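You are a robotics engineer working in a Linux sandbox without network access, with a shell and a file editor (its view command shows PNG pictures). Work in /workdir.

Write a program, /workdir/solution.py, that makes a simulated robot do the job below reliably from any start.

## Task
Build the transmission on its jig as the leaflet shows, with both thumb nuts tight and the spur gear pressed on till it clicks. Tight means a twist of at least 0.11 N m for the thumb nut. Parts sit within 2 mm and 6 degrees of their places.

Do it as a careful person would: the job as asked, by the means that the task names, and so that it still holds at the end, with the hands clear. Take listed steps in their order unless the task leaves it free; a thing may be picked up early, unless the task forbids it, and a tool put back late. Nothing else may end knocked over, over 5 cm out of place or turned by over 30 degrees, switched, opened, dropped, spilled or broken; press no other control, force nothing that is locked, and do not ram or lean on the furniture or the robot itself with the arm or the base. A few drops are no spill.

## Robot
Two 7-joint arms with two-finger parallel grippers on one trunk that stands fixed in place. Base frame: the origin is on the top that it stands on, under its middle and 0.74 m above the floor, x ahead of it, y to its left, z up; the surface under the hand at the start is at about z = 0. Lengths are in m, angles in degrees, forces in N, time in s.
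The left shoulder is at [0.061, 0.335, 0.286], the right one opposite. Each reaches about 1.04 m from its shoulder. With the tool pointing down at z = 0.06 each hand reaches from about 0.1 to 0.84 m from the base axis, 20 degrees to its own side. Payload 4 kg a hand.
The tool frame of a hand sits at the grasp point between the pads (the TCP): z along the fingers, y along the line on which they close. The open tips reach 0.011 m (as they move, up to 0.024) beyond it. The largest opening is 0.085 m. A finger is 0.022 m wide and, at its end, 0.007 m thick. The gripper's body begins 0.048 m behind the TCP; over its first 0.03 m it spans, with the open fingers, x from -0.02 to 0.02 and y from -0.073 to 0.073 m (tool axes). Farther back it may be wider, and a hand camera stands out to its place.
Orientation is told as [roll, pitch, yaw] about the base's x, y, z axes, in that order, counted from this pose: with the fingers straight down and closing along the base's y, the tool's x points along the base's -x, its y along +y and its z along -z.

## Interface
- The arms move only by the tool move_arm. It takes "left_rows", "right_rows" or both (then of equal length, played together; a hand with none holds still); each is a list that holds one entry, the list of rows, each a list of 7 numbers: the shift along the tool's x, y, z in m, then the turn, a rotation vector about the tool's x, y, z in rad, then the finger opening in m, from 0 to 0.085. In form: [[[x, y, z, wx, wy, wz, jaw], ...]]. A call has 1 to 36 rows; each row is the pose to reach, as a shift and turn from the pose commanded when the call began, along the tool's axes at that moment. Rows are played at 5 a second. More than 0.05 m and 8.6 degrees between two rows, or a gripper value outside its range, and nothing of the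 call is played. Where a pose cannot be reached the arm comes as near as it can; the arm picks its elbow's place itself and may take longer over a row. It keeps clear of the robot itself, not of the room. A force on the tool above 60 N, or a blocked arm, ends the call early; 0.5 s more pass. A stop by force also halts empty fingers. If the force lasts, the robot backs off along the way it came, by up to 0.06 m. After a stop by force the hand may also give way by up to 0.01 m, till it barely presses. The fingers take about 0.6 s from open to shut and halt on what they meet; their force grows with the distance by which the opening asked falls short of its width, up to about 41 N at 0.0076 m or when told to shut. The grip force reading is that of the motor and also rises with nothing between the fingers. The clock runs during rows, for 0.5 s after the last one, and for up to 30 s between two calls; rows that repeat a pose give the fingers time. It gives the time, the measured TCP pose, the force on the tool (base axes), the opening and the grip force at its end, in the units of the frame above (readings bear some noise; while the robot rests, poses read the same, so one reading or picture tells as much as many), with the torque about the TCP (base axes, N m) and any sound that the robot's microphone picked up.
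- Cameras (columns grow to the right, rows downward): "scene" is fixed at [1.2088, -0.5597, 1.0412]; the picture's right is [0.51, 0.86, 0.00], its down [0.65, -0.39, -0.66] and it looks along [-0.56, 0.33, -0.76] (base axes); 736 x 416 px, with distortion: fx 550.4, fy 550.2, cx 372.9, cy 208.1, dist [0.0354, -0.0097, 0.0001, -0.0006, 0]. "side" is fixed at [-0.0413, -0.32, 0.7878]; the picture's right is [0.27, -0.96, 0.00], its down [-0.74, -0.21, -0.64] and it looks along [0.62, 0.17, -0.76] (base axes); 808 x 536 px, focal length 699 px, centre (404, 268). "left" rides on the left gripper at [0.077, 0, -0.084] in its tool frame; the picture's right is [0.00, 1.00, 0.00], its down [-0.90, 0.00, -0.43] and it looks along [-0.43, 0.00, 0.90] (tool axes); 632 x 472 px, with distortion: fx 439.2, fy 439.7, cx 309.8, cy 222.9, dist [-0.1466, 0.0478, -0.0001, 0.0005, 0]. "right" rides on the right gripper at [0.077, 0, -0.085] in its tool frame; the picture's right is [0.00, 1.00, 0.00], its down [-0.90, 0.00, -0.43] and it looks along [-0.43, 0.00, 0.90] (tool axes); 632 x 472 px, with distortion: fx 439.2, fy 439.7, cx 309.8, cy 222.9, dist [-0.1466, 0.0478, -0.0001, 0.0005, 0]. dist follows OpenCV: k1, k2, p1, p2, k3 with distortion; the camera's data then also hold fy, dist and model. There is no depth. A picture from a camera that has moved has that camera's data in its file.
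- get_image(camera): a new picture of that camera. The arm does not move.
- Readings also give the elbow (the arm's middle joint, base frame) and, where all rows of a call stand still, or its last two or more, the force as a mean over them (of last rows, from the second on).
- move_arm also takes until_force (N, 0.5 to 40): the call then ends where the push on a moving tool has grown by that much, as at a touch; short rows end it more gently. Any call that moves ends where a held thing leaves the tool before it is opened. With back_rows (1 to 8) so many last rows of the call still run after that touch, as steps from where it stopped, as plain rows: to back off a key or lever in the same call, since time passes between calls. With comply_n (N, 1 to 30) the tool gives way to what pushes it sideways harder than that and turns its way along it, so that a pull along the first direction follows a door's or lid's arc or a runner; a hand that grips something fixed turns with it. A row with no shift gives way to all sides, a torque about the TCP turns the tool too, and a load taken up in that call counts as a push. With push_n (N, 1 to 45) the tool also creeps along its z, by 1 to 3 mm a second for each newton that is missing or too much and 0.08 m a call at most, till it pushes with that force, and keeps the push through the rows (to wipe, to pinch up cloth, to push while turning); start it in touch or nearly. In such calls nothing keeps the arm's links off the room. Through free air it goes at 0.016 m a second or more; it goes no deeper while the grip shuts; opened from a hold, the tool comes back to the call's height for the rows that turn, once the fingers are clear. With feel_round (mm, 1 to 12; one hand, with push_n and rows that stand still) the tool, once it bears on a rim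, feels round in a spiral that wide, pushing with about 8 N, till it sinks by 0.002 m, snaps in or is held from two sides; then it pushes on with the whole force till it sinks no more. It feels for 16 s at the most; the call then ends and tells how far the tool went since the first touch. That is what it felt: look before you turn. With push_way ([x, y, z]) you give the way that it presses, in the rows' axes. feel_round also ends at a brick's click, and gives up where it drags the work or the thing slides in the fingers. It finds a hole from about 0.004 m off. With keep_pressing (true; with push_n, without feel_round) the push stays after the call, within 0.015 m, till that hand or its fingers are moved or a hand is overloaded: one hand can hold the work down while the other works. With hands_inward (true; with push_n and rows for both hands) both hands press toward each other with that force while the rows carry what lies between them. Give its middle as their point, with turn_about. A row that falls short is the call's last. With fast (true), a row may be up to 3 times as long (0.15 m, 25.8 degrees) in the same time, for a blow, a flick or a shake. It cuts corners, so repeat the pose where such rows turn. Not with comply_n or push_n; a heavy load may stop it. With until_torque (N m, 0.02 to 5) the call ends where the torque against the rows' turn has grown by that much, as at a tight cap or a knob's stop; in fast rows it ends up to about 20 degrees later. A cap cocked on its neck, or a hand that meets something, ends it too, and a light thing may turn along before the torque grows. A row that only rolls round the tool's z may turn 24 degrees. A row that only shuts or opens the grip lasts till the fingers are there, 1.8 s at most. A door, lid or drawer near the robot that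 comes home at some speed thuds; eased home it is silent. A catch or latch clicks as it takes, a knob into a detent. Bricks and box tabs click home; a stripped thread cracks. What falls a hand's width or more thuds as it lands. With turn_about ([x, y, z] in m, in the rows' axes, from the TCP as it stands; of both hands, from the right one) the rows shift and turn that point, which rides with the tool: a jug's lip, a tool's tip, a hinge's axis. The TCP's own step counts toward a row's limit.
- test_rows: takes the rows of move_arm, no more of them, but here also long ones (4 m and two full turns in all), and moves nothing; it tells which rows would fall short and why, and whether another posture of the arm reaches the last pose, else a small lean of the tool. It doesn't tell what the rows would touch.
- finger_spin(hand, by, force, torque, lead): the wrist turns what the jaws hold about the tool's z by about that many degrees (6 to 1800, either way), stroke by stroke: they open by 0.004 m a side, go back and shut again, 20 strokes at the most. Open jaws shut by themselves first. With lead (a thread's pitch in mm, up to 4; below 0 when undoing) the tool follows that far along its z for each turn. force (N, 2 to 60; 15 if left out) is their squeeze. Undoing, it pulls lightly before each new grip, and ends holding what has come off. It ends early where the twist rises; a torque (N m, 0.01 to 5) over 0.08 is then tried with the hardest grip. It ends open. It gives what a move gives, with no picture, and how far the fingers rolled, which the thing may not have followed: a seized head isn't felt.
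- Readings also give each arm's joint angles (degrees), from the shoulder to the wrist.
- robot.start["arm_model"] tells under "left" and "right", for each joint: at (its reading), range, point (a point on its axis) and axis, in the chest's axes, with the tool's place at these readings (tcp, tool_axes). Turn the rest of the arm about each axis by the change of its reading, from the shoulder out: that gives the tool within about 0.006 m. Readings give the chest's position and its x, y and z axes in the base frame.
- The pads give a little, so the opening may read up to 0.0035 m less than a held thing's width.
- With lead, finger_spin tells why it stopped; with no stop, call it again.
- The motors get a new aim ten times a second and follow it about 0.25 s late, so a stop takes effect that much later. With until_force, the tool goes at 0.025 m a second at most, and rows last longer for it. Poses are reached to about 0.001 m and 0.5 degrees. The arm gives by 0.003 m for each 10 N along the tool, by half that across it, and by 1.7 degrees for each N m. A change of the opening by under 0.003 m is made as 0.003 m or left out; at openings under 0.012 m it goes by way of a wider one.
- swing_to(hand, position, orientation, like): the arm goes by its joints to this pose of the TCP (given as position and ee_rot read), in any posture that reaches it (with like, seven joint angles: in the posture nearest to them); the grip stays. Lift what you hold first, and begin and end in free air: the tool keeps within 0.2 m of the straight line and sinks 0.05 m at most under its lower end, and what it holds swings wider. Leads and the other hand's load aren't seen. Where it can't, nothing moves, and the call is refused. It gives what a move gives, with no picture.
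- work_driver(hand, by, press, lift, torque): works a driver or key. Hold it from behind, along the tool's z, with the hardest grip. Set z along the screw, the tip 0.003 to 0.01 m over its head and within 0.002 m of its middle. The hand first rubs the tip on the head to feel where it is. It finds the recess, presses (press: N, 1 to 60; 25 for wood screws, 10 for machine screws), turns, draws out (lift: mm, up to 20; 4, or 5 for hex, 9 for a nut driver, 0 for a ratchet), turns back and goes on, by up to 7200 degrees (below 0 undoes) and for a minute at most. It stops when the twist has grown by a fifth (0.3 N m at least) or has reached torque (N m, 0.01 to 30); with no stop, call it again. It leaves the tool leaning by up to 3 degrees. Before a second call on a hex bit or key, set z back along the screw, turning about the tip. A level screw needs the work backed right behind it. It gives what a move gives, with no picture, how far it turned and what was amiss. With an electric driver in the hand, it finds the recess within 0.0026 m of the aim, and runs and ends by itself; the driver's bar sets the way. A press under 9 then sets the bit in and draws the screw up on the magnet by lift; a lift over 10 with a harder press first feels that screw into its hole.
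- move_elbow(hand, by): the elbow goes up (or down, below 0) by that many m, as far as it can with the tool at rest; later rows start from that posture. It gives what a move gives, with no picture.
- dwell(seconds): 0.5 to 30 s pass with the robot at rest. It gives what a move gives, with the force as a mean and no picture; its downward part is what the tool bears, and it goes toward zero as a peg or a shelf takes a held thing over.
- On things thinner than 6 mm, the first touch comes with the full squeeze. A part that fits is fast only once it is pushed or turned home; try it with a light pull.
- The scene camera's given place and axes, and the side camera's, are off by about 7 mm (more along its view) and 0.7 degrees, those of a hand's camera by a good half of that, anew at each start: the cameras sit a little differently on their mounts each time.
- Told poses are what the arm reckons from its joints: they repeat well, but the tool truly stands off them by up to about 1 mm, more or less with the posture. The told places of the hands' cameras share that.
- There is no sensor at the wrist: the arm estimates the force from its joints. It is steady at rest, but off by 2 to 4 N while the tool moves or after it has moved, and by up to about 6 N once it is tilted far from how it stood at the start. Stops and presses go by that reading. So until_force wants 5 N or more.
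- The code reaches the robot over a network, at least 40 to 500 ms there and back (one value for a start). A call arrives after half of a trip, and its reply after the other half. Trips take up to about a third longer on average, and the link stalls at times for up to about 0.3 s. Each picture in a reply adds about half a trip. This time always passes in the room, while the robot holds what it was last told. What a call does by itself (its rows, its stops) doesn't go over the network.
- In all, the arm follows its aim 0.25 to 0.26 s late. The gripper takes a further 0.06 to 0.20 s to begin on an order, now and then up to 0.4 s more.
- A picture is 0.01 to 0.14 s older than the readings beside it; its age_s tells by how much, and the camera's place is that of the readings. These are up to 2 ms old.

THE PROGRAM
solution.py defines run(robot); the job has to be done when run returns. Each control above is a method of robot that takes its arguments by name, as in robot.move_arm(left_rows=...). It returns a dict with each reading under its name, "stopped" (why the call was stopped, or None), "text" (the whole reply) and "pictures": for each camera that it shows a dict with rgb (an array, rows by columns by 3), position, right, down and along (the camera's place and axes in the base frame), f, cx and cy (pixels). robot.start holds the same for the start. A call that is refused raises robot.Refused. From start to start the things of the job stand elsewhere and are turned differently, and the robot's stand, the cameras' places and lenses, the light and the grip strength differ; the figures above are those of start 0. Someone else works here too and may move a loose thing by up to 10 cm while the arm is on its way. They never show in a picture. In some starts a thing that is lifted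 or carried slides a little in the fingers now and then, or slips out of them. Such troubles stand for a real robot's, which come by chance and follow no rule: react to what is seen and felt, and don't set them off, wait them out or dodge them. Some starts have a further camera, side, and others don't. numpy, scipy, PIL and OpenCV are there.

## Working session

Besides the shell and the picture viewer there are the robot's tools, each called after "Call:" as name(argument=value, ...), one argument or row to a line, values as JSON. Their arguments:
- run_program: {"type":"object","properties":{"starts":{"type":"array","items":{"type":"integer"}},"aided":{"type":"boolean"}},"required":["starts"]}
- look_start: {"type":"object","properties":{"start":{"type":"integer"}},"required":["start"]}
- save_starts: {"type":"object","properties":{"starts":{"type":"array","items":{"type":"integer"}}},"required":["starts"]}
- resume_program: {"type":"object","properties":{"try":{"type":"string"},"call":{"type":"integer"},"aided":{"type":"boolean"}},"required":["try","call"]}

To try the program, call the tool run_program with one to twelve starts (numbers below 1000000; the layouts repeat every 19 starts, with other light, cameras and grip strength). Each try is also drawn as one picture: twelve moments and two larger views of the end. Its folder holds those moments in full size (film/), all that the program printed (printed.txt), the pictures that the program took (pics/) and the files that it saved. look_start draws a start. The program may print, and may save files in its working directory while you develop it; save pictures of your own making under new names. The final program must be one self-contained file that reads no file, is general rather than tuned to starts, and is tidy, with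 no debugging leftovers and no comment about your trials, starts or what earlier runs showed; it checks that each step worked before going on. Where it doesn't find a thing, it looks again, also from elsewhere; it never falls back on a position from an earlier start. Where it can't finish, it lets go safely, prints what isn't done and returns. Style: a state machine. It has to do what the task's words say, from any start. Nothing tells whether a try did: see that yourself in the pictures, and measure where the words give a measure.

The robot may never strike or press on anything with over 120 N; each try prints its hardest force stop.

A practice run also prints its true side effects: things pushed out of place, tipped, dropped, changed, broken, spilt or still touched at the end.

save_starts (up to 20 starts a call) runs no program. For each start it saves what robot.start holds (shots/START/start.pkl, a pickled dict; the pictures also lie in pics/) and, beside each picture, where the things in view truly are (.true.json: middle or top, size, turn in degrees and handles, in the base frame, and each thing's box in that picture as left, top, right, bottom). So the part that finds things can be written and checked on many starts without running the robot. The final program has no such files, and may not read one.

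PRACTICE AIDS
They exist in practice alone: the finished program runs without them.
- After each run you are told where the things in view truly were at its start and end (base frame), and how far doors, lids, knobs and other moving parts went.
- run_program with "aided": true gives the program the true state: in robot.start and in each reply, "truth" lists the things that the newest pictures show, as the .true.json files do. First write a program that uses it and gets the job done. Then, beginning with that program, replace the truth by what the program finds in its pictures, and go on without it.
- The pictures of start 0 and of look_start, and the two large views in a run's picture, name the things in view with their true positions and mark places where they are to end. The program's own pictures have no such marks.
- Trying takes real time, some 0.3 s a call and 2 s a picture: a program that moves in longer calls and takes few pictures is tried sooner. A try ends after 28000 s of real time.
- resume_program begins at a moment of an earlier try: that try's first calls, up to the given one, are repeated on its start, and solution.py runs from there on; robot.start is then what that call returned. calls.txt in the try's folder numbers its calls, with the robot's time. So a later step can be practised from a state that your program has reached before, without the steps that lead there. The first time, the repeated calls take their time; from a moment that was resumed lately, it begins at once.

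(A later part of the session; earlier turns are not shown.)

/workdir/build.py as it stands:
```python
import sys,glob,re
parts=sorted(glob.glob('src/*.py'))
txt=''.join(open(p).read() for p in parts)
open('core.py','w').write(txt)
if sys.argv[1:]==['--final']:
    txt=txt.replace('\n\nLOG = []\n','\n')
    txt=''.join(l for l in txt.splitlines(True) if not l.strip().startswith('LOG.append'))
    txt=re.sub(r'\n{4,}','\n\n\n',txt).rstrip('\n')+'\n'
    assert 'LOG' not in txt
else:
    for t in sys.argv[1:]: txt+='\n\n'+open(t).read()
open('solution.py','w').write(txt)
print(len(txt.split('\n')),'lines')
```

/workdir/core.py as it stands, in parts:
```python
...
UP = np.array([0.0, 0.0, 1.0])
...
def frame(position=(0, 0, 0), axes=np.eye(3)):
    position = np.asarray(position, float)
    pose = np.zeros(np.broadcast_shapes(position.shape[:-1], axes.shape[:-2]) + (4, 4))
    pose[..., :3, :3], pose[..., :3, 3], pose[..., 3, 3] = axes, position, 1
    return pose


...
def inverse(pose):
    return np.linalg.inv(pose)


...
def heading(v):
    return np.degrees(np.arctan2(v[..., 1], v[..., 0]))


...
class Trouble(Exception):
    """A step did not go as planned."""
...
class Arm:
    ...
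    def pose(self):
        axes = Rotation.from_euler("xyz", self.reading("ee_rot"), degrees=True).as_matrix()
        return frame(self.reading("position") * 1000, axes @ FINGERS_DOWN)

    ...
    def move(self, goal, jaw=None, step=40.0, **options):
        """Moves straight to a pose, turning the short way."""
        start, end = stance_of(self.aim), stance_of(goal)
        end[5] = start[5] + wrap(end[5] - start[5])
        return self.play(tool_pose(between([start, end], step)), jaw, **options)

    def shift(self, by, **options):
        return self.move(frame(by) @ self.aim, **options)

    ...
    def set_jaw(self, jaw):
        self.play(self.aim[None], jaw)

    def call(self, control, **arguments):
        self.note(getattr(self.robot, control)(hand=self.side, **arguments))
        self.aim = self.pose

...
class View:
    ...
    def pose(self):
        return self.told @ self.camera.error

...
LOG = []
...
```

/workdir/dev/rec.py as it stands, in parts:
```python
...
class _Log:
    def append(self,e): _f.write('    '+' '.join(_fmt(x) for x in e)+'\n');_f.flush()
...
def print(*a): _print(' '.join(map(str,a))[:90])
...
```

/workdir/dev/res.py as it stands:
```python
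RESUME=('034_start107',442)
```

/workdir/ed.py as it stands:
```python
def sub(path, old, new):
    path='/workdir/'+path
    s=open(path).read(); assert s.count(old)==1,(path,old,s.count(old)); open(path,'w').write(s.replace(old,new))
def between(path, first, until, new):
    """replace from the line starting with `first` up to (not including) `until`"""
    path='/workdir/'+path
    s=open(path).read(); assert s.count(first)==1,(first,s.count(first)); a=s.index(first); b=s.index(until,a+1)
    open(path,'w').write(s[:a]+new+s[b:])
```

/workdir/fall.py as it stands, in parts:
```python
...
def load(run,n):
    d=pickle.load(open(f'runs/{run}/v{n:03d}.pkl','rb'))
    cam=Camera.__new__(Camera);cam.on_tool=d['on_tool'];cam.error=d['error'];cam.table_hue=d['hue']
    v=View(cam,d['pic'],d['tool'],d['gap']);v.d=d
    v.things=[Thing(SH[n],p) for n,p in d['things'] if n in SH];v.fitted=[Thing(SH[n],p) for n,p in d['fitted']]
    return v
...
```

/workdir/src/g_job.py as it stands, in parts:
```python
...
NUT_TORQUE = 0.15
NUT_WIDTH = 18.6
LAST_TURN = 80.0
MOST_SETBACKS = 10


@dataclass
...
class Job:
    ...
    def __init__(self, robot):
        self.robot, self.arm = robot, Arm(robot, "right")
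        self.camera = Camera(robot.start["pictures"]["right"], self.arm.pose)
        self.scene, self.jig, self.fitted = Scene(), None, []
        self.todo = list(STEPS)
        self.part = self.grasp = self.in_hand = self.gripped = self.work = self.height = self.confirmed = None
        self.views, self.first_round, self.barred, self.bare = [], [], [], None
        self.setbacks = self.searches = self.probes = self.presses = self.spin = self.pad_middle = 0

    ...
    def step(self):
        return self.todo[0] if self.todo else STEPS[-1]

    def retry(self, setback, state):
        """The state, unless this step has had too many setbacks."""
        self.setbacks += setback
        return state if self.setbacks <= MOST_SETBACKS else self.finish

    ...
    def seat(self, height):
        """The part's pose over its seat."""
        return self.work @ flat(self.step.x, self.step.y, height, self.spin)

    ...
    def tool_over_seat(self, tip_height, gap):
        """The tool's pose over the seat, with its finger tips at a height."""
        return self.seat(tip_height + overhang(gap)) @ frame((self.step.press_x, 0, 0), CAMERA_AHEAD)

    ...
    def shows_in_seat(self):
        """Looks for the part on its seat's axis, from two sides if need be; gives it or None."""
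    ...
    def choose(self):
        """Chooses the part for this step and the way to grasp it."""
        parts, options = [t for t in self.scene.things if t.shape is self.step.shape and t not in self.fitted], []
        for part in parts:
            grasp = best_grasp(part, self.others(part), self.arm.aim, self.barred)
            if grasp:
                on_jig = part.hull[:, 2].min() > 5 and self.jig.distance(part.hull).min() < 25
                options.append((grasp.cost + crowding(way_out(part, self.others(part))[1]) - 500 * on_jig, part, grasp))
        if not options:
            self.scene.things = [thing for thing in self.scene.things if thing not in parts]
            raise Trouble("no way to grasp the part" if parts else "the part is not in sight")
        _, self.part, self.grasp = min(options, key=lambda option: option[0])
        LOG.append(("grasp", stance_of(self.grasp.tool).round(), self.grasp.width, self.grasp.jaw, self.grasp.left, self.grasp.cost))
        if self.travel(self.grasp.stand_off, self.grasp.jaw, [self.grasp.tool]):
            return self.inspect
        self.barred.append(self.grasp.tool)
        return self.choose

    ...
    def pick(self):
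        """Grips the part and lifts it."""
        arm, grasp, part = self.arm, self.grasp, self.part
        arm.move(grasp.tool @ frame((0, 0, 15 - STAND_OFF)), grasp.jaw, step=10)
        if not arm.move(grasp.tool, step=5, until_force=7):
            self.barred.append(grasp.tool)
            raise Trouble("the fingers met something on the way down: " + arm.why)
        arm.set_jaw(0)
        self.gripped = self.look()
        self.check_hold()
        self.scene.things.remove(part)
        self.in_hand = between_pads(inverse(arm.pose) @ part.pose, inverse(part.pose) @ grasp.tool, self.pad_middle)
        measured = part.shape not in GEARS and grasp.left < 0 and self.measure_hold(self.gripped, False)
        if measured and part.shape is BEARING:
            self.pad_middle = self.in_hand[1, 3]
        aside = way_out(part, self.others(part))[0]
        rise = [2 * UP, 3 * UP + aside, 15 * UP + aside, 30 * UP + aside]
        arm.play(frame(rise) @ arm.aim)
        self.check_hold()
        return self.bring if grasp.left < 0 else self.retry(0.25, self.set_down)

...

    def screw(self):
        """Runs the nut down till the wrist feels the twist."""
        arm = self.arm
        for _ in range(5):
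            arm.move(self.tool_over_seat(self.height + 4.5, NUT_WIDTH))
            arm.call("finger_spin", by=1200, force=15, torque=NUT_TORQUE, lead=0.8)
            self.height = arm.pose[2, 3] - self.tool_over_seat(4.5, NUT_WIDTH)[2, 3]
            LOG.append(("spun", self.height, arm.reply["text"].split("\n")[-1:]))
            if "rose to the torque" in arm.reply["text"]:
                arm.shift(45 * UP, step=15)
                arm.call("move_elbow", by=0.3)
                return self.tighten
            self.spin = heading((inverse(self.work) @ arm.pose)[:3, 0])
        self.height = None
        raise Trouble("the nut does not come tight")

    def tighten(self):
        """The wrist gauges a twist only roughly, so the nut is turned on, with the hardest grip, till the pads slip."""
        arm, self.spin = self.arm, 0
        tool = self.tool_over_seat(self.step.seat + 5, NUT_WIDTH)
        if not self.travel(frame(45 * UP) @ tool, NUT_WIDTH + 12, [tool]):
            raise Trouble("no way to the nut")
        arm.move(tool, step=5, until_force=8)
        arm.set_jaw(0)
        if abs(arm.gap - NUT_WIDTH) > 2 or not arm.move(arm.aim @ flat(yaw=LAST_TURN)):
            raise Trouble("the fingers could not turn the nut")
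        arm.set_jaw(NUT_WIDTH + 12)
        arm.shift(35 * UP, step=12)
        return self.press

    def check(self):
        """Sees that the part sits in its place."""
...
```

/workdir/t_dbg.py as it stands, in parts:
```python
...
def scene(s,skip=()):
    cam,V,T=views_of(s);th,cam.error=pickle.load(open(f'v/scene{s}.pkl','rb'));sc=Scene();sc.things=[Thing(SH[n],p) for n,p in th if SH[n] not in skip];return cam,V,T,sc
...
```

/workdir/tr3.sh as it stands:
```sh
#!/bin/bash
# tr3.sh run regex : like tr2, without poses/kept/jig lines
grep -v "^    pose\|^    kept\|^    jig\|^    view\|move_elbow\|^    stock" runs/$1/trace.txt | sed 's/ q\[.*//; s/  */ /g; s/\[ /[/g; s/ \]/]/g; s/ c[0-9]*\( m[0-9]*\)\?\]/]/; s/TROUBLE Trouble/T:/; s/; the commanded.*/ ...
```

Call:
run_program(
  starts=[114,115,116,117,118,119,120,121],
  aided=false,
)

```text
start 114: the program ran to its end; ended at 865 s after 475 calls; force stops 0; side effects: none; picture: runs/036_start114/film.png
truly, at the start (base frame, m): differential gear middle [0.257, -0.115, 0.025], turned 147.0 degrees; idler gear middle [0.556, -0.009, 0.02], turned 81.0 degrees; top shaft middle [0.456, -0.184, 0.03], turned 122.0 degrees; large ball bearing middle [0.394, -0.229, 0.004], turned -127.0 degrees; large ball bearing middle [0.502, 0.031, 0.004], turned -173.0 degrees; gear cover middle [0.683, -0.243, 0.01], turned -118.0 degrees; thumb nut middle [0.536, -0.234, 0.007], turned -145.0 degrees; thumb nut middle [0.569, 0.051, 0.007], turned -69.0 degrees; spur gear middle [0.755, -0.041, 0.008], turned -138.0 degrees; leaflet middle [0.561, 0.236, 0.133], turned -6.0 degrees; gear block middle [0.341, -0.025, 0.011], turned 25.0 degrees
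truly, at the end (base frame, m): differential gear middle [0.514, -0.07, 0.05], turned 99.0 degrees; idler gear middle [0.555, -0.07, 0.046], turned 21.0 degrees; top shaft middle [0.58, -0.07, 0.056], turned 122.0 degrees; large ball bearing middle [0.514, -0.07, 0.033], turned -128.0 degrees; large ball bearing middle [0.515, -0.07, 0.062], turned -173.0 degrees; gear cover middle [0.54, -0.07, 0.054], turned 0.0 degrees; thumb nut middle [0.544, -0.032, 0.065], turned -168.0 degrees; thumb nut middle [0.544, -0.108, 0.065], turned -104.0 degrees; spur gear middle [0.58, -0.07, 0.08], turned -136.0 degrees; gear block middle [0.341, -0.025, 0.011], turned 25.0 degrees; leaflet middle [0.561, 0.236, 0.133], turned -6.0 degrees
The transmission is built.

start 115: the program ran to its end; ended at 868 s after 462 calls; force stops 0; side effects: none; picture: runs/036_start115/film.png
truly, at the start (base frame, m): differential gear middle [0.437, -0.116, 0.029], turned -24.0 degrees; idler gear middle [0.369, -0.206, 0.02], turned -132.0 degrees; top shaft middle [0.447, 0.038, 0.03], turned -103.0 degrees; large ball bearing middle [0.732, -0.114, 0.004], turned -68.0 degrees; large ball bearing middle [0.393, 0.065, 0.004], turned 151.0 degrees; gear cover middle [0.527, -0.237, 0.01], turned -29.0 degrees; thumb nut middle [0.615, 0.025, 0.007], turned -145.0 degrees; thumb nut middle [0.514, 0.03, 0.007], turned 144.0 degrees; spur gear middle [0.821, -0.161, 0.008], turned -8.0 degrees; leaflet middle [0.451, 0.217, 0.133], turned 5.0 degrees; gear block middle [0.35, -0.025, 0.011], turned 0.0 degrees
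truly, at the end (base frame, m): differential gear middle [0.514, -0.07, 0.05], turned -24.0 degrees; idler gear middle [0.555, -0.07, 0.046], turned -132.0 degrees; top shaft middle [0.58, -0.07, 0.056], turned -103.0 degrees; large ball bearing middle [0.514, -0.07, 0.062], turned -68.0 degrees; large ball bearing middle [0.514, -0.07, 0.033], turned -135.0 degrees; gear cover middle [0.539, -0.069, 0.054], turned 0.0 degrees; thumb nut middle [0.544, -0.108, 0.065], turned -178.0 degrees; thumb nut middle [0.544, -0.032, 0.065], turned 119.0 degrees; spur gear middle [0.58, -0.07, 0.08], turned -8.0 degrees; gear block middle [0.35, -0.025, 0.011], turned 0.0 degrees; leaflet middle [0.451, 0.217, 0.133], turned 5.0 degrees
The transmission is built.

start 116: the program ran to its end; ended at 874 s after 473 calls; force stops 0; side effects: none; picture: runs/036_start116/film.png
truly, at the start (base frame, m): differential gear middle [0.337, -0.13, 0.029], turned 31.0 degrees; idler gear middle [0.438, -0.184, 0.02], turned -161.0 degrees; top shaft middle [0.242, -0.079, 0.03], turned -154.0 degrees; large ball bearing middle [0.501, 0.038, 0.004], turned 102.0 degrees; large ball bearing middle [0.554, 0.083, 0.004], turned -79.0 degrees; gear cover middle [0.772, -0.148, 0.01], turned -41.0 degrees; thumb nut middle [0.582, -0.197, 0.007], turned 18.0 degrees; thumb nut middle [0.651, -0.057, 0.007], turned 130.0 degrees; spur gear middle [0.856, 0.092, 0.008], turned -45.0 degrees; leaflet middle [0.573, 0.232, 0.133], turned -1.0 degrees; gear block middle [0.35, -0.025, 0.011], turned 0.0 degrees
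truly, at the end (base frame, m): differential gear middle [0.514, -0.07, 0.05], turned 31.0 degrees; idler gear middle [0.555, -0.07, 0.046], turned -161.0 degrees; top shaft middle [0.58, -0.07, 0.056], turned -146.0 degrees; large ball bearing middle [0.514, -0.07, 0.062], turned 103.0 degrees; large ball bearing middle [0.514, -0.07, 0.033], turned -94.0 degrees; gear cover middle [0.54, -0.07, 0.054], turned 0.0 degrees; thumb nut middle [0.544, -0.032, 0.065], turned -7.0 degrees; thumb nut middle [0.544, -0.108, 0.065], turned 94.0 degrees; spur gear middle [0.58, -0.07, 0.08], turned -75.0 degrees; gear block middle [0.35, -0.025, 0.011], turned 0.0 degrees; leaflet middle [0.573, 0.232, 0.133], turned -1.0 degrees
The transmission is built.

start 117: the program ran to its end; ended at 964 s after 508 calls; force stops 0; side effects: none; picture: runs/036_start117/film.png
truly, at the start (base frame, m): differential gear middle [0.306, -0.108, 0.029], turned -79.0 degrees; idler gear middle [0.47, -0.18, 0.02], turned -110.0 degrees; top shaft middle [0.705, -0.053, 0.03], turned -78.0 degrees; large ball bearing middle [0.402, 0.124, 0.004], turned -30.0 degrees; large ball bearing middle [0.553, 0.047, 0.004], turned 72.0 degrees; gear cover middle [0.671, -0.247, 0.01], turned -55.0 degrees; thumb nut middle [0.617, -0.144, 0.007], turned -142.0 degrees; thumb nut middle [0.72, -0.081, 0.007], turned 92.0 degrees; spur gear middle [0.889, -0.079, 0.008], turned -157.0 degrees; leaflet middle [0.668, 0.187, 0.133], turned -2.0 degrees; gear block middle [0.4, -0.025, 0.011], turned 0.0 degrees
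truly, at the end (base frame, m): differential gear middle [0.565, -0.07, 0.05], turned -79.0 degrees; idler gear middle [0.605, -0.07, 0.046], turned -109.0 degrees; top shaft middle [0.63, -0.07, 0.056], turned -79.0 degrees; large ball bearing middle [0.565, -0.07, 0.062], turned -15.0 degrees; large ball bearing middle [0.564, -0.07, 0.033], turned 163.0 degrees; gear cover middle [0.59, -0.07, 0.054], turned 0.0 degrees; thumb nut middle [0.594, -0.032, 0.065], turned -72.0 degrees; thumb nut middle [0.594, -0.108, 0.065], turned 59.0 degrees; spur gear middle [0.63, -0.07, 0.08], turned -157.0 degrees; leaflet middle [0.668, 0.187, 0.133], turned -2.0 degrees; gear block middle [0.4, -0.025, 0.011], turned 0.0 degrees
cover: stopped in row 4 (right hand): the held thing left the tool
The transmission is built.

start 118: the program ran to its end; ended at 951 s after 497 calls; force stops 0; side effects: none; picture: runs/036_start118/film.png
truly, at the start (base frame, m): differential gear middle [0.358, 0.019, 0.025], turned 108.0 degrees; idler gear middle [0.624, 0.047, 0.02], turned 15.0 degrees; top shaft middle [0.442, -0.128, 0.03], turned -6.0 degrees; large ball bearing middle [0.264, -0.216, 0.004], turned -25.0 degrees; large ball bearing middle [0.325, -0.19, 0.004], turned 77.0 degrees; gear cover middle [0.701, -0.058, 0.01], turned 87.0 degrees; thumb nut middle [0.568, 0.031, 0.007], turned 66.0 degrees; thumb nut middle [0.608, -0.19, 0.007], turned -129.0 degrees; spur gear middle [0.813, 0.133, 0.008], turned 3.0 degrees; leaflet middle [0.496, 0.231, 0.133], turned -2.0 degrees; gear block middle [0.296, -0.052, 0.011], turned 2.0 degrees
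truly, at the end (base frame, m): differential gear middle [0.514, -0.07, 0.05], turned 174.0 degrees; idler gear middle [0.555, -0.07, 0.046], turned 15.0 degrees; top shaft middle [0.58, -0.07, 0.056], turned -5.0 degrees; large ball bearing middle [0.515, -0.07, 0.062], turned -23.0 degrees; large ball bearing middle [0.514, -0.07, 0.033], turned 63.0 degrees; gear cover middle [0.54, -0.07, 0.054], turned 0.0 degrees; thumb nut middle [0.544, -0.108, 0.065], turned 16.0 degrees; thumb nut middle [0.544, -0.032, 0.065], turned -152.0 degrees; spur gear middle [0.58, -0.07, 0.08], turned -12.0 degrees; leaflet middle [0.496, 0.231, 0.133], turned -2.0 degrees; gear block middle [0.296, -0.052, 0.011], turned 2.0 degrees
The transmission is built.

start 119: the program ran to its end; ended at 1408 s after 862 calls; force stops 0; side effects: none; picture: runs/036_start119/film.png
truly, at the start (base frame, m): differential gear middle [0.173, -0.061, 0.029], turned 76.0 degrees; idler gear middle [0.243, 0.047, 0.02], turned -55.0 degrees; top shaft middle [0.712, 0.03, 0.03], turned -175.0 degrees; large ball bearing middle [0.613, 0.029, 0.004], turned 96.0 degrees; large ball bearing middle [0.589, -0.169, 0.004], turned 29.0 degrees; gear cover middle [0.792, -0.06, 0.01], turned -176.0 degrees; thumb nut middle [0.68, -0.159, 0.007], turned -160.0 degrees; thumb nut middle [0.679, -0.041, 0.007], turned 12.0 degrees; spur gear middle [0.862, 0.044, 0.008], turned 66.0 degrees; leaflet middle [0.533, 0.217, 0.133], turned -5.0 degrees; gear block middle [0.35, -0.025, 0.011], turned 0.0 degrees
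truly, at the end (base frame, m): differential gear middle [0.514, -0.07, 0.05], turned 23.0 degrees; idler gear middle [0.555, -0.07, 0.046], turned -132.0 degrees; top shaft middle [0.58, -0.07, 0.056], turned -172.0 degrees; large ball bearing middle [0.514, -0.07, 0.033], turned -159.0 degrees; large ball bearing middle [0.514, -0.07, 0.062], turned 29.0 degrees; gear cover middle [0.54, -0.07, 0.054], turned 0.0 degrees; thumb nut middle [0.544, -0.108, 0.065], turned 166.0 degrees; thumb nut middle [0.544, -0.032, 0.065], turned -9.0 degrees; spur gear middle [0.58, -0.07, 0.08], turned 50.0 degrees; gear block middle [0.35, -0.025, 0.011], turned 0.0 degrees; leaflet middle [0.533, 0.217, 0.133], turned -5.0 degrees
differential gear: the part is not where it was
idler gear: stopped in row 20 (right hand): the held thing left the tool
idler gear: not in the fingers, which read 0.0 mm
idler gear: not in the fingers, which read 0.0 mm
cover: stopped in row 4 (right hand): the held thing left the tool
The transmission is built.

start 120: the program ran to its end; ended at 1346 s after 743 calls; force stops 0; side effects: none; picture: runs/036_start120/film.png
truly, at the start (base frame, m): differential gear middle [0.222, -0.018, 0.025], turned 88.0 degrees; idler gear middle [0.417, -0.298, 0.02], turned -49.0 degrees; top shaft middle [0.709, 0.007, 0.03], turned -19.0 degrees; large ball bearing middle [0.299, -0.209, 0.004], turned 111.0 degrees; large ball bearing middle [0.66, -0.05, 0.004], turned 179.0 degrees; gear cover middle [0.746, -0.196, 0.01], turned -13.0 degrees; thumb nut middle [0.444, -0.267, 0.007], turned 116.0 degrees; thumb nut middle [0.563, 0.059, 0.007], turned -124.0 degrees; spur gear middle [0.854, 0.015, 0.008], turned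 109.0 degrees; leaflet middle [0.564, 0.236, 0.133], turned 13.0 degrees; gear block middle [0.318, 0.031, 0.011], turned -4.0 degrees
truly, at the end (base frame, m): differential gear middle [0.514, -0.07, 0.05], turned 82.0 degrees; idler gear middle [0.555, -0.07, 0.046], turned -49.0 degrees; top shaft middle [0.58, -0.07, 0.056], turned -18.0 degrees; large ball bearing middle [0.515, -0.07, 0.062], turned 112.0 degrees; large ball bearing middle [0.514, -0.07, 0.033], turned -172.0 degrees; gear cover middle [0.54, -0.069, 0.054], turned 0.0 degrees; thumb nut middle [0.544, -0.032, 0.065], turned 94.0 degrees; thumb nut middle [0.544, -0.108, 0.065], turned -159.0 degrees; spur gear middle [0.58, -0.07, 0.08], turned -76.0 degrees; leaflet middle [0.564, 0.236, 0.133], turned 13.0 degrees; gear block middle [0.318, 0.031, 0.011], turned -4.0 degrees
lower bearing: stopped in row 4 (right hand): the held thing left the tool
differential gear: not in the fingers, which read 0.0 mm
upper bearing: stopped in row 10 (right hand): the held thing left the tool
spur gear: stopped in row 10 (right hand): the held thing left the tool
The transmission is built.

start 121: the program ran to its end; ended at 1337 s after 886 calls; force stops 0; side effects: none; picture: runs/036_start121/film.png
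truly, at the start (base frame, m): differential gear middle [0.307, -0.197, 0.029], turned 105.0 degrees; idler gear middle [0.379, -0.138, 0.02], turned -45.0 degrees; top shaft middle [0.303, -0.108, 0.03], turned 2.0 degrees; large ball bearing middle [0.628, -0.18, 0.004], turned -125.0 degrees; large ball bearing middle [0.685, -0.054, 0.004], turned -60.0 degrees; gear cover middle [0.762, -0.225, 0.01], turned -10.0 degrees; thumb nut middle [0.467, 0.017, 0.007], turned -97.0 degrees; thumb nut middle [0.4, -0.111, 0.007], turned -163.0 degrees; spur gear middle [0.501, -0.208, 0.008], turned 23.0 degrees; leaflet middle [0.59, 0.192, 0.133], turned -2.0 degrees; gear block middle [0.35, -0.025, 0.011], turned 0.0 degrees
truly, at the end (base frame, m): differential gear middle [0.515, -0.07, 0.05], turned 105.0 degrees; idler gear middle [0.555, -0.07, 0.046], turned -45.0 degrees; top shaft middle [0.58, -0.07, 0.056], turned 2.0 degrees; large ball bearing middle [0.628, -0.18, 0.004], turned -125.0 degrees; large ball bearing middle [0.514, -0.07, 0.033], turned 46.0 degrees; gear cover middle [0.539, -0.07, 0.054], turned 0.0 degrees; thumb nut middle [0.544, -0.032, 0.066], turned 87.0 degrees; thumb nut middle [0.4, -0.111, 0.007], turned -163.0 degrees; spur gear middle [0.501, -0.208, 0.008], turned 23.0 degrees; leaflet middle [0.59, 0.192, 0.133], turned -2.0 degrees; gear block middle [0.35, -0.025, 0.011], turned 0.0 degrees
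first thumb nut: the nut does not come tight
first thumb nut: not in the fingers, which read 0.0 mm
first thumb nut: not in the fingers, which read 0.0 mm
first thumb nut: not in the fingers, which read 0.0 mm
first thumb nut: not in the fingers, which read 0.0 mm
first thumb nut: not in the fingers, which read 0.0 mm
first thumb nut: not in the fingers, which read 0.0 mm
first thumb nut: not in the fingers, which read 0.0 mm
first thumb nut: not in the fingers, which read 0.0 mm
first thumb nut: not in the fingers, which read 0.0 mm
first thumb nut: not in the fingers, which read 0.0 mm
Not done: first thumb nut, second thumb nut, upper bearing, spur gear
```

```bash
cd /workdir && N=40 L=700 W=260 ./tr3.sh 036_start121 "first thumb nut|cover: (offer|check|press)" | head -30
```

```text
[197 t258] cover: offer | slid 0.00 | (16) down [0.23 0.11 -0.14] [1.8 -0.9 4.5] | height 43.86
[221 t286] cover: check | check [0.48 0.12 0.47] 0.09 0.87 0.87
[225 t288] first thumb nut: choose | grasp [467 16 28 -0 -0 180] 18.60 34.60 -1 0.01
[227 t292] first thumb nut: inspect | seen [-0.08 -0.18 -0.01] 0.01 0.99
[229 t293] first thumb nut: pick | hold [-0.44 0 0.04] 0.01 1.00
[235 t302] first thumb nut: bring
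[237 t304] first thumb nut: offer | slid 0.00 | (6) down [-0.32 -0.05 4.5] [-4.1 -3.7 9.3] | height 62.50
[250 t320] first thumb nut: screw | spun 63.36 (strokes: 6) | ! 254 finger_spin stopped: the grip shut on nothing | spun 66.86 (stopped: the grip shut on nothing) | ! 256 finger_spin stopped: the jaws are shut, and hold nothing | spun 66.86 (stopped: the jaws are shut, and hold nothing) | ! 258 finger_spin stopped: the jaws are shut, and hold nothing | spun 66.76 (stopped: the jaws are shut, and hold nothing) | ! 260 finger_spin stopped: the jaws are shut, and hold nothing | spun 66.76 (stopped: the jaws are shut, and hold nothing) | T: the nut does not come tight
[260 t471] first thumb nut: recover
[300 t516] first thumb nut: study | located thumb nut [542 -32 84] [544.03 -32.62 64.73] 0.01 (0.96)
[313 t537] first thumb nut: choose | grasp [544 -33 88 0 -0 -31] 18.60 34.60 -1 4.69
[315 t549] first thumb nut: inspect | seen [0.66 0.17 -0.01] 0.01 1.00
[317 t550] first thumb nut: pick | hold [-0.25 0.03 0.05] 0.03 0.98 | ! 323 move_arm stopped in row 4: the held thing left the tool | T: not in the fingers, which read 0.0 mm
[323 t559] first thumb nut: recover
[362 t602] first thumb nut: study | located thumb nut [546 -32 84] [544.17 -32.5 64.73] 0.01 (0.96)
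[375 t622] first thumb nut: choose | grasp [544 -32 88 0 -0 -39] 18.60 34.60 -1 4.92
[377 t635] first thumb nut: inspect | seen [0.55 -0.26 -0.01] 0.01 0.96
[379 t636] first thumb nut: pick | hold [-0.34 0.07 0.06] 0.03 0.96 | ! 385 move_arm stopped in row 4: the held thing left the tool | T: not in the fingers, which read 0.0 mm
[385 t645] first thumb nut: recover
[424 t686] first thumb nut: study | located thumb nut [542 -32 84] [544.11 -32.56 64.74] 0.01 (0.95)
[437 t707] first thumb nut: choose | grasp [544 -33 88 0 -0 -29] 18.60 34.60 -1 4.62
[439 t718] first thumb nut: inspect | seen [0.63 -0.06 -0.01] 0.01 1.00
[441 t720] first thumb nut: pick | hold [-0.31 -0.11 0.05] 0.01 0.98 | ! 447 move_arm stopped in row 4: the held thing left the tool | T: not in the fingers, which read 0.0 mm
[447 t728] first thumb nut: recover
[486 t771] first thumb nut: study | located thumb nut [542 -32 84] [544.16 -32.49 64.76] 0.00 (0.95)
[499 t792] first thumb nut: choose | grasp [544 -32 88 0 -0 -29] 18.60 34.60 -1 4.58
[501 t804] first thumb nut: inspect | seen [0.76 -0.03 -0.01] 0.01 1.00
[503 t805] first thumb nut: pick | hold [-0.22 -0.01 0.06] 0.01 1.00 | ! 509 move_arm stopped in row 4: the held thing left the tool | T: not in the fingers, which read 0.0 mm
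[509 t814] first thumb nut: recover
[548 t855] first thumb nut: study | located thumb nut [546 -32 84] [543.94 -32.41 64.75] 0.01 (0.97)
```

View /workdir/runs/036_start121/film.png

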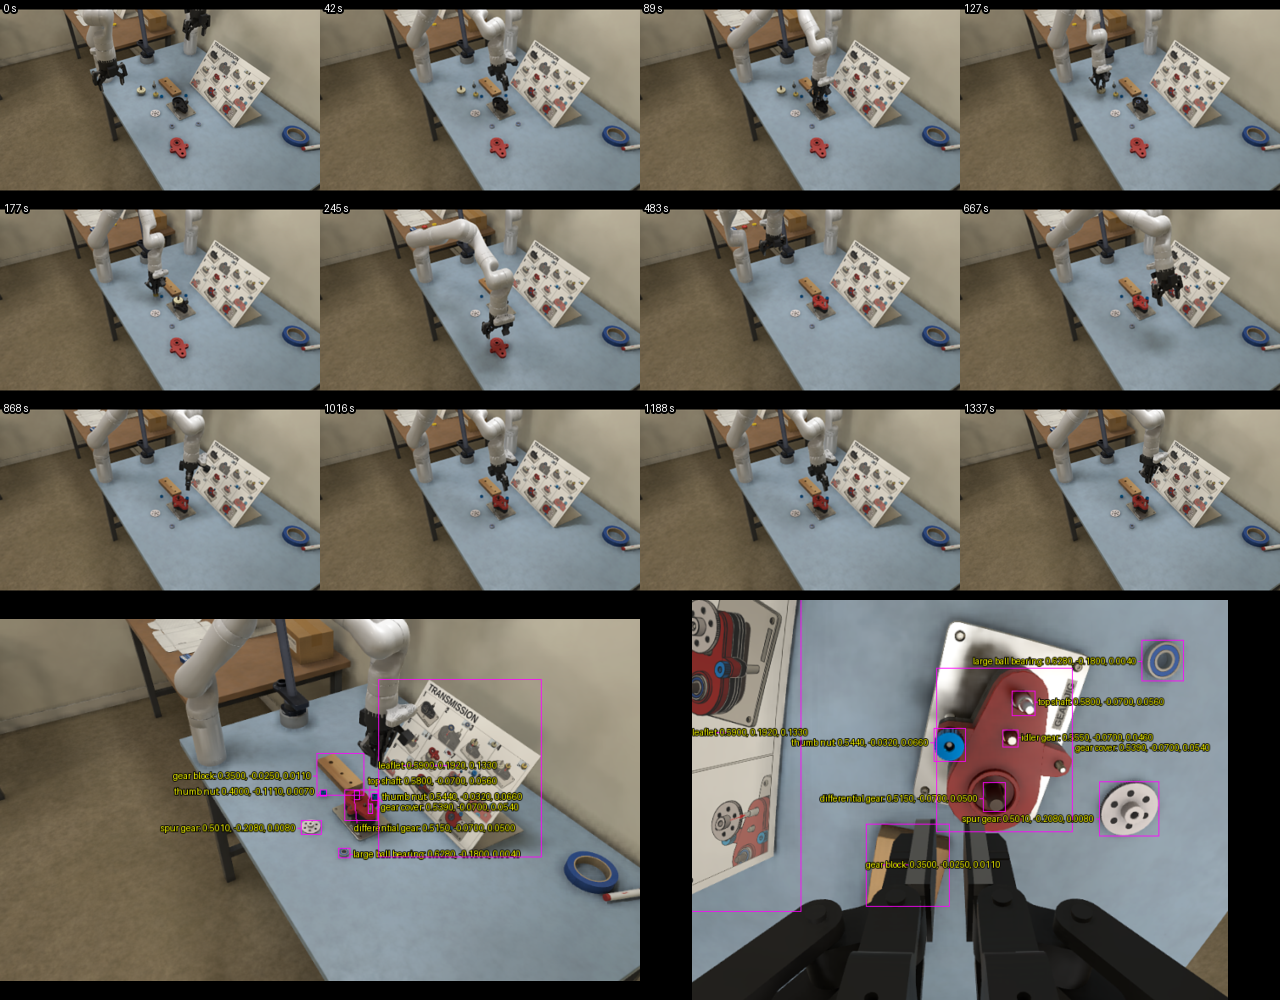

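```bash
cd /workdir && sed -n '246,266p' runs/036_start121/calls.txt | cut -c1-420; echo; grep -h "spun" runs/036_start*/trace.txt runs/034_start*/trace.txt | cut -c1-120 | head -90
```

```text
246 315.1 s move_arm
247 316.3 s move_arm
248 317.4 s move_arm
249 318.3 s move_arm
250 319.5 s move_arm
251 320.4 s move_arm
252 380.8 s finger_spin
253 381.7 s move_arm
254 458.5 s finger_spin
255 459.9 s move_arm
256 462.7 s finger_spin
257 464.1 s move_arm
258 466.6 s finger_spin
259 468.1 s move_arm
260 470.9 s finger_spin
261 472.0 s move_arm
262 473.5 s move_arm
263 474.6 s move_elbow
264 474.8 s test_rows
265 479.6 s move_arm
266 481.2 s move_arm

    spun 60.92 (strokes: 6)
    spun 59.62 (strokes: 6)
    spun 58.42 (stopped: the twist at the wrist rose to the torque asked for)
    spun 60.22 (strokes: 6)
    spun 58.22 (strokes: 6)
    spun 57.72 (stopped: the twist at the wrist rose to the torque asked for)
    spun 61.40 (strokes: 6)
    spun 59.70 (strokes: 6)
    spun 59.10 (stopped: the twist at the wrist rose to the torque asked for)
    spun 60.13 (strokes: 6)
    spun 58.03 (strokes: 6)
    spun 57.33 (stopped: the twist at the wrist rose to the torque asked for)
    spun 61.52 (strokes: 6)
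    spun 59.82 (strokes: 6)
    spun 59.42 (stopped: the twist at the wrist rose to the torque asked for)
    spun 60.71 (strokes: 6)
    spun 59.21 (strokes: 6)
    spun 57.81 (stopped: the twist at the wrist rose to the torque asked for)
    spun 61.32 (strokes: 6)
    spun 59.42 (strokes: 6)
    spun 59.22 (stopped: the twist at the wrist rose to the torque asked for)
    spun 61.47 (strokes: 6)
    spun 60.17 (strokes: 6)
    spun 60.17 (stopped: the twist at the wrist rose to the torque asked for)
    spun 61.76 (strokes: 6)
    spun 60.66 (strokes: 6)
    spun 59.66 (stopped: the twist at the wrist rose to the torque asked for)
    spun 61.46 (strokes: 6)
    spun 60.46 (strokes: 6)
    spun 60.46 (stopped: the twist at the wrist rose to the torque asked for)
    spun 60.98 (strokes: 6)
    spun 58.78 (strokes: 6)
    spun 58.28 (stopped: the twist at the wrist rose to the torque asked for)
    spun 62.29 (strokes: 6)
    spun 60.59 (strokes: 6)
    spun 59.49 (stopped: the twist at the wrist rose to the torque asked for)
    spun 60.76 (strokes: 6)
    spun 58.76 (strokes: 6)
    spun 58.06 (stopped: the twist at the wrist rose to the torque asked for)
    spun 60.02 (strokes: 6)
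    spun 57.62 (strokes: 6)
    spun 56.92 (stopped: the twist at the wrist rose to the torque asked for)
    spun 63.36 (strokes: 6)
    spun 66.86 (stopped: the grip shut on nothing)
    spun 66.86 (stopped: the jaws are shut, and hold nothing)
    spun 66.76 (stopped: the jaws are shut, and hold nothing)
    spun 66.76 (stopped: the jaws are shut, and hold nothing)
    spun 60.30 (strokes: 6)
    spun 58.40 (strokes: 6)
    spun 57.10 (stopped: the twist at the wrist rose to the torque asked for)
    spun 60.28 (strokes: 6)
    spun 58.18 (strokes: 6)
    spun 56.98 (stopped: the twist at the wrist rose to the torque asked for)
    spun 60.60 (strokes: 6)
    spun 58.80 (strokes: 6)
    spun 57.70 (stopped: the twist at the wrist rose to the torque asked for)
    spun 57.54 (strokes: 6)
    spun 57.34 (strokes: 6)
    spun 57.94 (strokes: 6)
    spun 58.94 (strokes: 6)
    spun 58.44 (strokes: 6)
    spun 58.94 (strokes: 6)
    spun 58.47 (strokes: 6)
    spun 58.07 (strokes: 6)
    spun 58.47 (strokes: 6)
    spun 58.57 (strokes: 6)
    spun 58.77 (strokes: 6)
    spun 57.77 (strokes: 6)
    spun 57.69 (strokes: 6)
    spun 57.39 (strokes: 6)
    spun 57.39 (strokes: 6)
    spun 57.69 (strokes: 6)
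    spun 58.29 (strokes: 6)
    spun 57.99 (strokes: 6)
    spun 58.29 (strokes: 6)
    spun 58.49 (strokes: 6)
    spun 58.89 (strokes: 6)
    spun 59.39 (strokes: 6)
    spun 59.69 (strokes: 6)
    spun 58.89 (strokes: 6)
    spun 56.76 (strokes: 6)
    spun 57.16 (strokes: 6)
    spun 57.26 (strokes: 6)
    spun 57.96 (strokes: 6)
    spun 58.66 (strokes: 6)
    spun 59.26 (strokes: 6)
    spun 57.35 (strokes: 6)
    spun 57.25 (strokes: 6)
    spun 57.25 (strokes: 6)
    spun 57.35 (strokes: 6)
```

```bash
cd /workdir; ls runs/036_start121 | head -20
```

```text
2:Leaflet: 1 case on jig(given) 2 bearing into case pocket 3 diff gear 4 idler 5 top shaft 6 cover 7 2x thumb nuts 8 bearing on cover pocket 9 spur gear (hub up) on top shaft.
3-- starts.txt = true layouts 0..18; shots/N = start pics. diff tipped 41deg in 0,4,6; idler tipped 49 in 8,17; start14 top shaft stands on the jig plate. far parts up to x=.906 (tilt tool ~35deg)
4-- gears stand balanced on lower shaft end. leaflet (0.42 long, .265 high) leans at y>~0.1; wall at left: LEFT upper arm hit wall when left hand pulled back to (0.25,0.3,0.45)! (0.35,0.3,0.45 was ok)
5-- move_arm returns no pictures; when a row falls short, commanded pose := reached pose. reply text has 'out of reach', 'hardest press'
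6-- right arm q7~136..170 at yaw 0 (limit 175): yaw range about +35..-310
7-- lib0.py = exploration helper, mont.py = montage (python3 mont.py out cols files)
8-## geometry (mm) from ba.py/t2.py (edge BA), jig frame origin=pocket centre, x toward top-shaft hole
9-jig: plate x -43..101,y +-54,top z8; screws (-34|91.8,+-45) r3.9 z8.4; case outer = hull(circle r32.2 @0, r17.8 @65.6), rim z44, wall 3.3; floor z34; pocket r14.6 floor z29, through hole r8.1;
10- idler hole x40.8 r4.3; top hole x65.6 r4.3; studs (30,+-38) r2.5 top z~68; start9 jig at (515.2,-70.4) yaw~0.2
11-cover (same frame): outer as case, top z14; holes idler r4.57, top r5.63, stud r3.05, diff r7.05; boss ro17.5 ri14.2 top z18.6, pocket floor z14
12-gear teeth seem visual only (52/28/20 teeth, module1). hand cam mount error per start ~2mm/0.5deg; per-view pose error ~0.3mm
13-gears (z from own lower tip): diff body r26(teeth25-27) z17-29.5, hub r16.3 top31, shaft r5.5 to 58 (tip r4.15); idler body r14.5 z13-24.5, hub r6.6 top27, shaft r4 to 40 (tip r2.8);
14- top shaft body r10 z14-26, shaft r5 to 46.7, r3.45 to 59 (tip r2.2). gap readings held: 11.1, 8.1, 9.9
--
--
38:nut: wrist torque reading has +-0.1 Nm offset after each move; finger_spin(0.18) stops 21..48 deg past contact (0.11 Nm ~ 20 deg) -> added Job.tighten (80 deg hardest grip, pads slip at ~49 deg, no crack)
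39-resume: echo "RESUME=('run',call)" > dev/res.py; build.py dev/rec.py dev/res.py; resume_program
40:run 034 (8 natural): 7 built; 107 failed: dropped nut lay collar-up, taken as upright; upside-down nut slides over the stud (height 57.5 instead of 62.5) -> edge-count score + touch backstop. t_hyp.py/t_hyp2.py = score tuning
41-upper bearing sometimes jams 3 mm above the seat at 55 N; second press goes at 26 N
calls.txt
film
film.png
pics
printed.txt
solution.py
states.pkl
trace.txt
v000.pkl
v001.pkl
v002.pkl
v003.pkl
v004.pkl
v005.pkl
v006.pkl
v007.pkl
v008.pkl
v009.pkl
v010.pkl
v011.pkl
```

```bash
cd /workdir && python3 - <<'E'
from ed import sub,between
between('src/g_job.py','    def screw(self):','    def tighten(self):','''    def screw(self):
        """Runs the nut down till the wrist feels the twist. The hand creeps up as it spins, so it is set anew often."""
        arm = self.arm
        self.attempts += 2
        for _ in range(6):
            arm.set_jaw(NUT_WIDTH + 10)
            arm.move(self.tool_over_seat(NUT_GRIP, NUT_WIDTH), step=5, until_force=8)
            arm.call("finger_spin", by=800, force=15, torque=NUT_TORQUE, lead=0.8)
            LOG.append(("spun", arm.pose[2, 3] - self.tool_over_seat(NUT_GRIP, NUT_WIDTH)[2, 3], arm.reply["text"].split("\\n")[-1:]))
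            if "rose to the torque" in arm.reply["text"]:
                arm.shift(45 * UP, step=15)
                arm.call("move_elbow", by=0.3)
                return self.tighten
            self.spin = heading((inverse(self.work) @ arm.pose)[:3, 0])
        raise Trouble("the nut does not come tight")

''')
sub('src/g_job.py','''        tool = self.tool_over_seat(self.step.seat + 5, NUT_WIDTH)
''','''        tool = self.tool_over_seat(NUT_GRIP, NUT_WIDTH)
''')
sub('src/g_job.py','''NUT_WIDTH = 18.6
''','''NUT_WIDTH, NUT_GRIP = 18.6, 63.0
''')
s=open('src/g_job.py').read().replace('self.presses','self.attempts');open('src/g_job.py','w').write(s)
E
grep -n "attempts\|self.height" src/g_job.py; N=60 L=330 ./tr3.sh 036_start119 "T:|located|stood|!" | head -40
```

```text
59:        self.part = self.grasp = self.in_hand = self.gripped = self.work = self.height = self.confirmed = None
61:        self.setbacks = self.searches = self.probes = self.attempts = self.spin = self.pad_middle = 0
441:        self.height = self.held_height()
444:        LOG.append(("height", self.height))
445:        if self.height > step.caught:
447:            arm.shift(max(0, step.entry + 6 - self.height) * UP, step=5)
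451:        if step.shape is NUT and self.height < step.seat + 2:
458:        return self.press if step.shape in (BEARING, SPUR) or abs(self.height - step.seat) > 1.2 else self.check
464:        self.attempts += 1
467:            arm.move(frame((self.height - step.seat + over) * UP) @ target, step=8, until_force=8)
482:        self.attempts += 2
517:        self.barred, self.arm.heard, self.height, self.setbacks, self.attempts = [], "", None, 0, 0
530:            self.height = None
534:        seen = self.height is not None and self.attempts < 4 and self.shows_in_seat()
536:            self.height, self.attempts = None, 0
538:        self.height = seen.pose[2, 3] - self.work[2, 3]
[84 t102] differential gear: inspect | seen [-5.89 4.5 0.01] 0.01 0.00 | located differential gear [173.93 -61.17 15] [144.23 -91.25 41.83] 89.84 (0.00) | T: the part is not where it was
[138 t161] differential gear: study | located differential gear [110 -140 15] [120.23 -131.56 25.65] 40.62 (0.80)
[194 t230] idler gear: bring | ! 196 move_arm stopped in row 20: the held thing left the tool | T: stopped in row 20: the held thing left the tool
[236 t276] idler gear: study | located idler gear [566 -68 49] [565.24 -66.81 49.61] 49.02 (0.77)
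[251 t308] idler gear: inspect | seen [-6 -6 0] 49.02 0.00 | located idler gear [565.24 -66.81 49] [566.79 -66.93 49.59] 49.02 (0.60)
[270 t340] idler gear: pick | T: not in the fingers, which read 0.0 mm
[314 t384] idler gear: study | located idler gear [562 -76 49] [559.95 -76.36 49.52] 48.97 (0.56)
[331 t422] idler gear: pick | T: not in the fingers, which read 0.0 mm
[375 t467] idler gear: study | located idler gear [406 -20 36.93] [397.51 -8.54 19.97] 0.01 (0.09) | located idler gear [282 -24 36.93] [311.33 -8.32 19.95] 0.02 (0.10) | located idler gear [314 -20 36.93] [316.49 -9.94 23.16] 146.59 (0.13) | located idler gear [578.27 -72.05 41] [576.88 -71.46 49.54] 49.04 (0.72)
[469 t616] top shaft: set_down | (5) down [-0.06 0.16 -0.14] [-1.4 -0.6 2.8] | stood [682 -268 55 -0 -10 180] [-0.06 0.16 -0.14] 0.00
[520 t672] cover: set_down | (5) down [0.87 -0.11 -0.14] [0.5 0.2 4.2] | stood [509 -280 25 -13 -16 140] [0.87 -0.11 -0.14] 0.00
[542 t701] cover: bring | ! 544 move_arm stopped in row 4: the held thing left the tool | T: stopped in row 4: the held thing left the tool
[583 t741] cover: study | located cover [498 -268 15] [494.05 -266.71 9.21] 0.02 (0.91)
[662 t848] first thumb nut: screw | spun 60.98 (strokes: 6) | spun 58.78 (strokes: 6) | ! 668 finger_spin stopped: the twist at the wrist rose to the torque asked for | spun 58.28 (stopped: the twist at the wrist rose to the torque asked for)
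[715 t1079] second thumb nut: screw | spun 62.29 (strokes: 6) | spun 60.59 (strokes: 6) | ! 721 finger_spin stopped: the twist at the wrist rose to the torque asked for | spun 59.49 (stopped: the twist at the wrist rose to the torque asked for)
[804 t1348] spur gear: set_down | (5) down [-0.12 0.49 -0.15] [-0.3 1.9 4.7] | stood [679 -225 33 22 -27 -140] [-0.22 0.39 -0.05] 0.00
[843 t1391] spur gear: press | (6) down [0.32 0.24 0.65] [-2.2 -1.4 16.7] | ! 854 move_arm heard: snap | (1) down [0.02 0.14 -0.15] [-2.5 -1.6 18.9] | pressed -0.15 [-2 -3.8 19.5] snap
```

```bash
cd /workdir && python3 - <<'E'
from ed import sub,between
sub('src/g_job.py','''        """Chooses the part for this step and the way to grasp it."""
        parts, options = [t for t in self.scene.things if t.shape is self.step.shape and t not in self.fitted], []
        for part in parts:
''','''        """Chooses the part for this step and the way to grasp it, unless one is already caught in the seat."""
        parts, options = [t for t in self.scene.things if t.shape is self.step.shape and t not in self.fitted], []
        for part in parts:
            x, y, height = (inverse(self.seat(0)) @ part.pose)[:3, 3]
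            if np.hypot(x, y) < 2 and height < self.step.caught and part.tilt < 5 and self.attempts < MOST_ATTEMPTS:
                self.scene.things.remove(part)
                self.height = height
                return self.retry(0.5, self.recover)
''')
sub('src/g_job.py','''        arm, grasp, part = self.arm, self.grasp, self.part
        arm.move(grasp.tool @ frame((0, 0, 15''','''        arm, grasp, part, self.attempts = self.arm, self.grasp, self.part, 0
        arm.move(grasp.tool @ frame((0, 0, 15''')
sub('src/g_job.py','''self.attempts < 4 and self.shows_in_seat()
        if not seen:
            self.height, self.attempts = None, 0
''','''self.attempts < MOST_ATTEMPTS and self.shows_in_seat()
        if not seen:
            self.height = None
''')
sub('src/g_job.py','''MOST_SETBACKS = 10
''','''MOST_SETBACKS = 10
MOST_ATTEMPTS = 4
''')
sub('src/g_job.py','''        arm.set_jaw(NUT_WIDTH + 12)
        arm.shift(35 * UP, step=12)
        return self.press
''','''        arm.set_jaw(NUT_WIDTH + 12)
        arm.shift(35 * UP, step=12)
        self.height = self.step.seat
        return self.press
''')
E
echo "RESUME=('036_start121',250)" > dev/res.py; python3 build.py dev/rec.py dev/res.py; sed -i "s/self.presses/self.attempts/" /dev/null; python3 - <<'E'
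import pickle
f=open('/workdir/runs/036_start121/states.pkl','rb')
while True:
    c,name,d,*_=pickle.load(f)
    if c in(250,313): print(c,name,[k for k in d])
    if c>313:break
E
```

```text
1864 lines
250 screw ['camera', 'scene', 'jig', 'fitted', 'todo', 'part', 'grasp', 'in_hand', 'gripped', 'work', 'height', 'confirmed', 'views', 'first_round', 'barred', 'bare', 'setbacks', 'searches', 'probes', 'presses', 'spin', 'pad_middle', '_state']
313 choose ['camera', 'scene', 'jig', 'fitted', 'todo', 'part', 'grasp', 'in_hand', 'gripped', 'work', 'height', 'confirmed', 'views', 'first_round', 'barred', 'bare', 'setbacks', 'searches', 'probes', 'presses', 'spin', 'pad_middle', '_state']sed: couldn't edit /dev/null: not a regular file
```

```bash
cd /workdir && echo "RESUME=('036_start121',313)" > dev/res.py; python3 build.py dev/rec.py dev/res.py
```

```text
1864 lines
```

Call:
resume_program(
  try="036_start121",
  call=313,
  aided=false,
)

```text
start 121: the program ran to its end; ended at 998 s after 191 calls; force stops 0; side effects: none; picture: runs/037_start121/film.png
truly, at the start (base frame, m): differential gear middle [0.307, -0.197, 0.029], turned 105.0 degrees; idler gear middle [0.379, -0.138, 0.02], turned -45.0 degrees; top shaft middle [0.303, -0.108, 0.03], turned 2.0 degrees; large ball bearing middle [0.628, -0.18, 0.004], turned -125.0 degrees; large ball bearing middle [0.685, -0.054, 0.004], turned -60.0 degrees; gear cover middle [0.762, -0.225, 0.01], turned -10.0 degrees; thumb nut middle [0.467, 0.017, 0.007], turned -97.0 degrees; thumb nut middle [0.4, -0.111, 0.007], turned -163.0 degrees; spur gear middle [0.501, -0.208, 0.008], turned 23.0 degrees; leaflet middle [0.59, 0.192, 0.133], turned -2.0 degrees; gear block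 middle [0.35, -0.025, 0.011], turned 0.0 degrees
truly, at the end (base frame, m): differential gear middle [0.514, -0.07, 0.05], turned 105.0 degrees; idler gear middle [0.555, -0.07, 0.046], turned -45.0 degrees; top shaft middle [0.58, -0.07, 0.056], turned 2.0 degrees; large ball bearing middle [0.514, -0.07, 0.062], turned -126.0 degrees; large ball bearing middle [0.514, -0.07, 0.033], turned 46.0 degrees; gear cover middle [0.539, -0.07, 0.054], turned 0.0 degrees; thumb nut middle [0.544, -0.032, 0.065], turned -122.0 degrees; thumb nut middle [0.544, -0.108, 0.065], turned 161.0 degrees; spur gear middle [0.58, -0.07, 0.08], turned 22.0 degrees; leaflet middle [0.59, 0.192, 0.133], turned -2.0 degrees; gear block middle [0.35, -0.025, 0.011], turned 0.0 degrees
The transmission is built.
```

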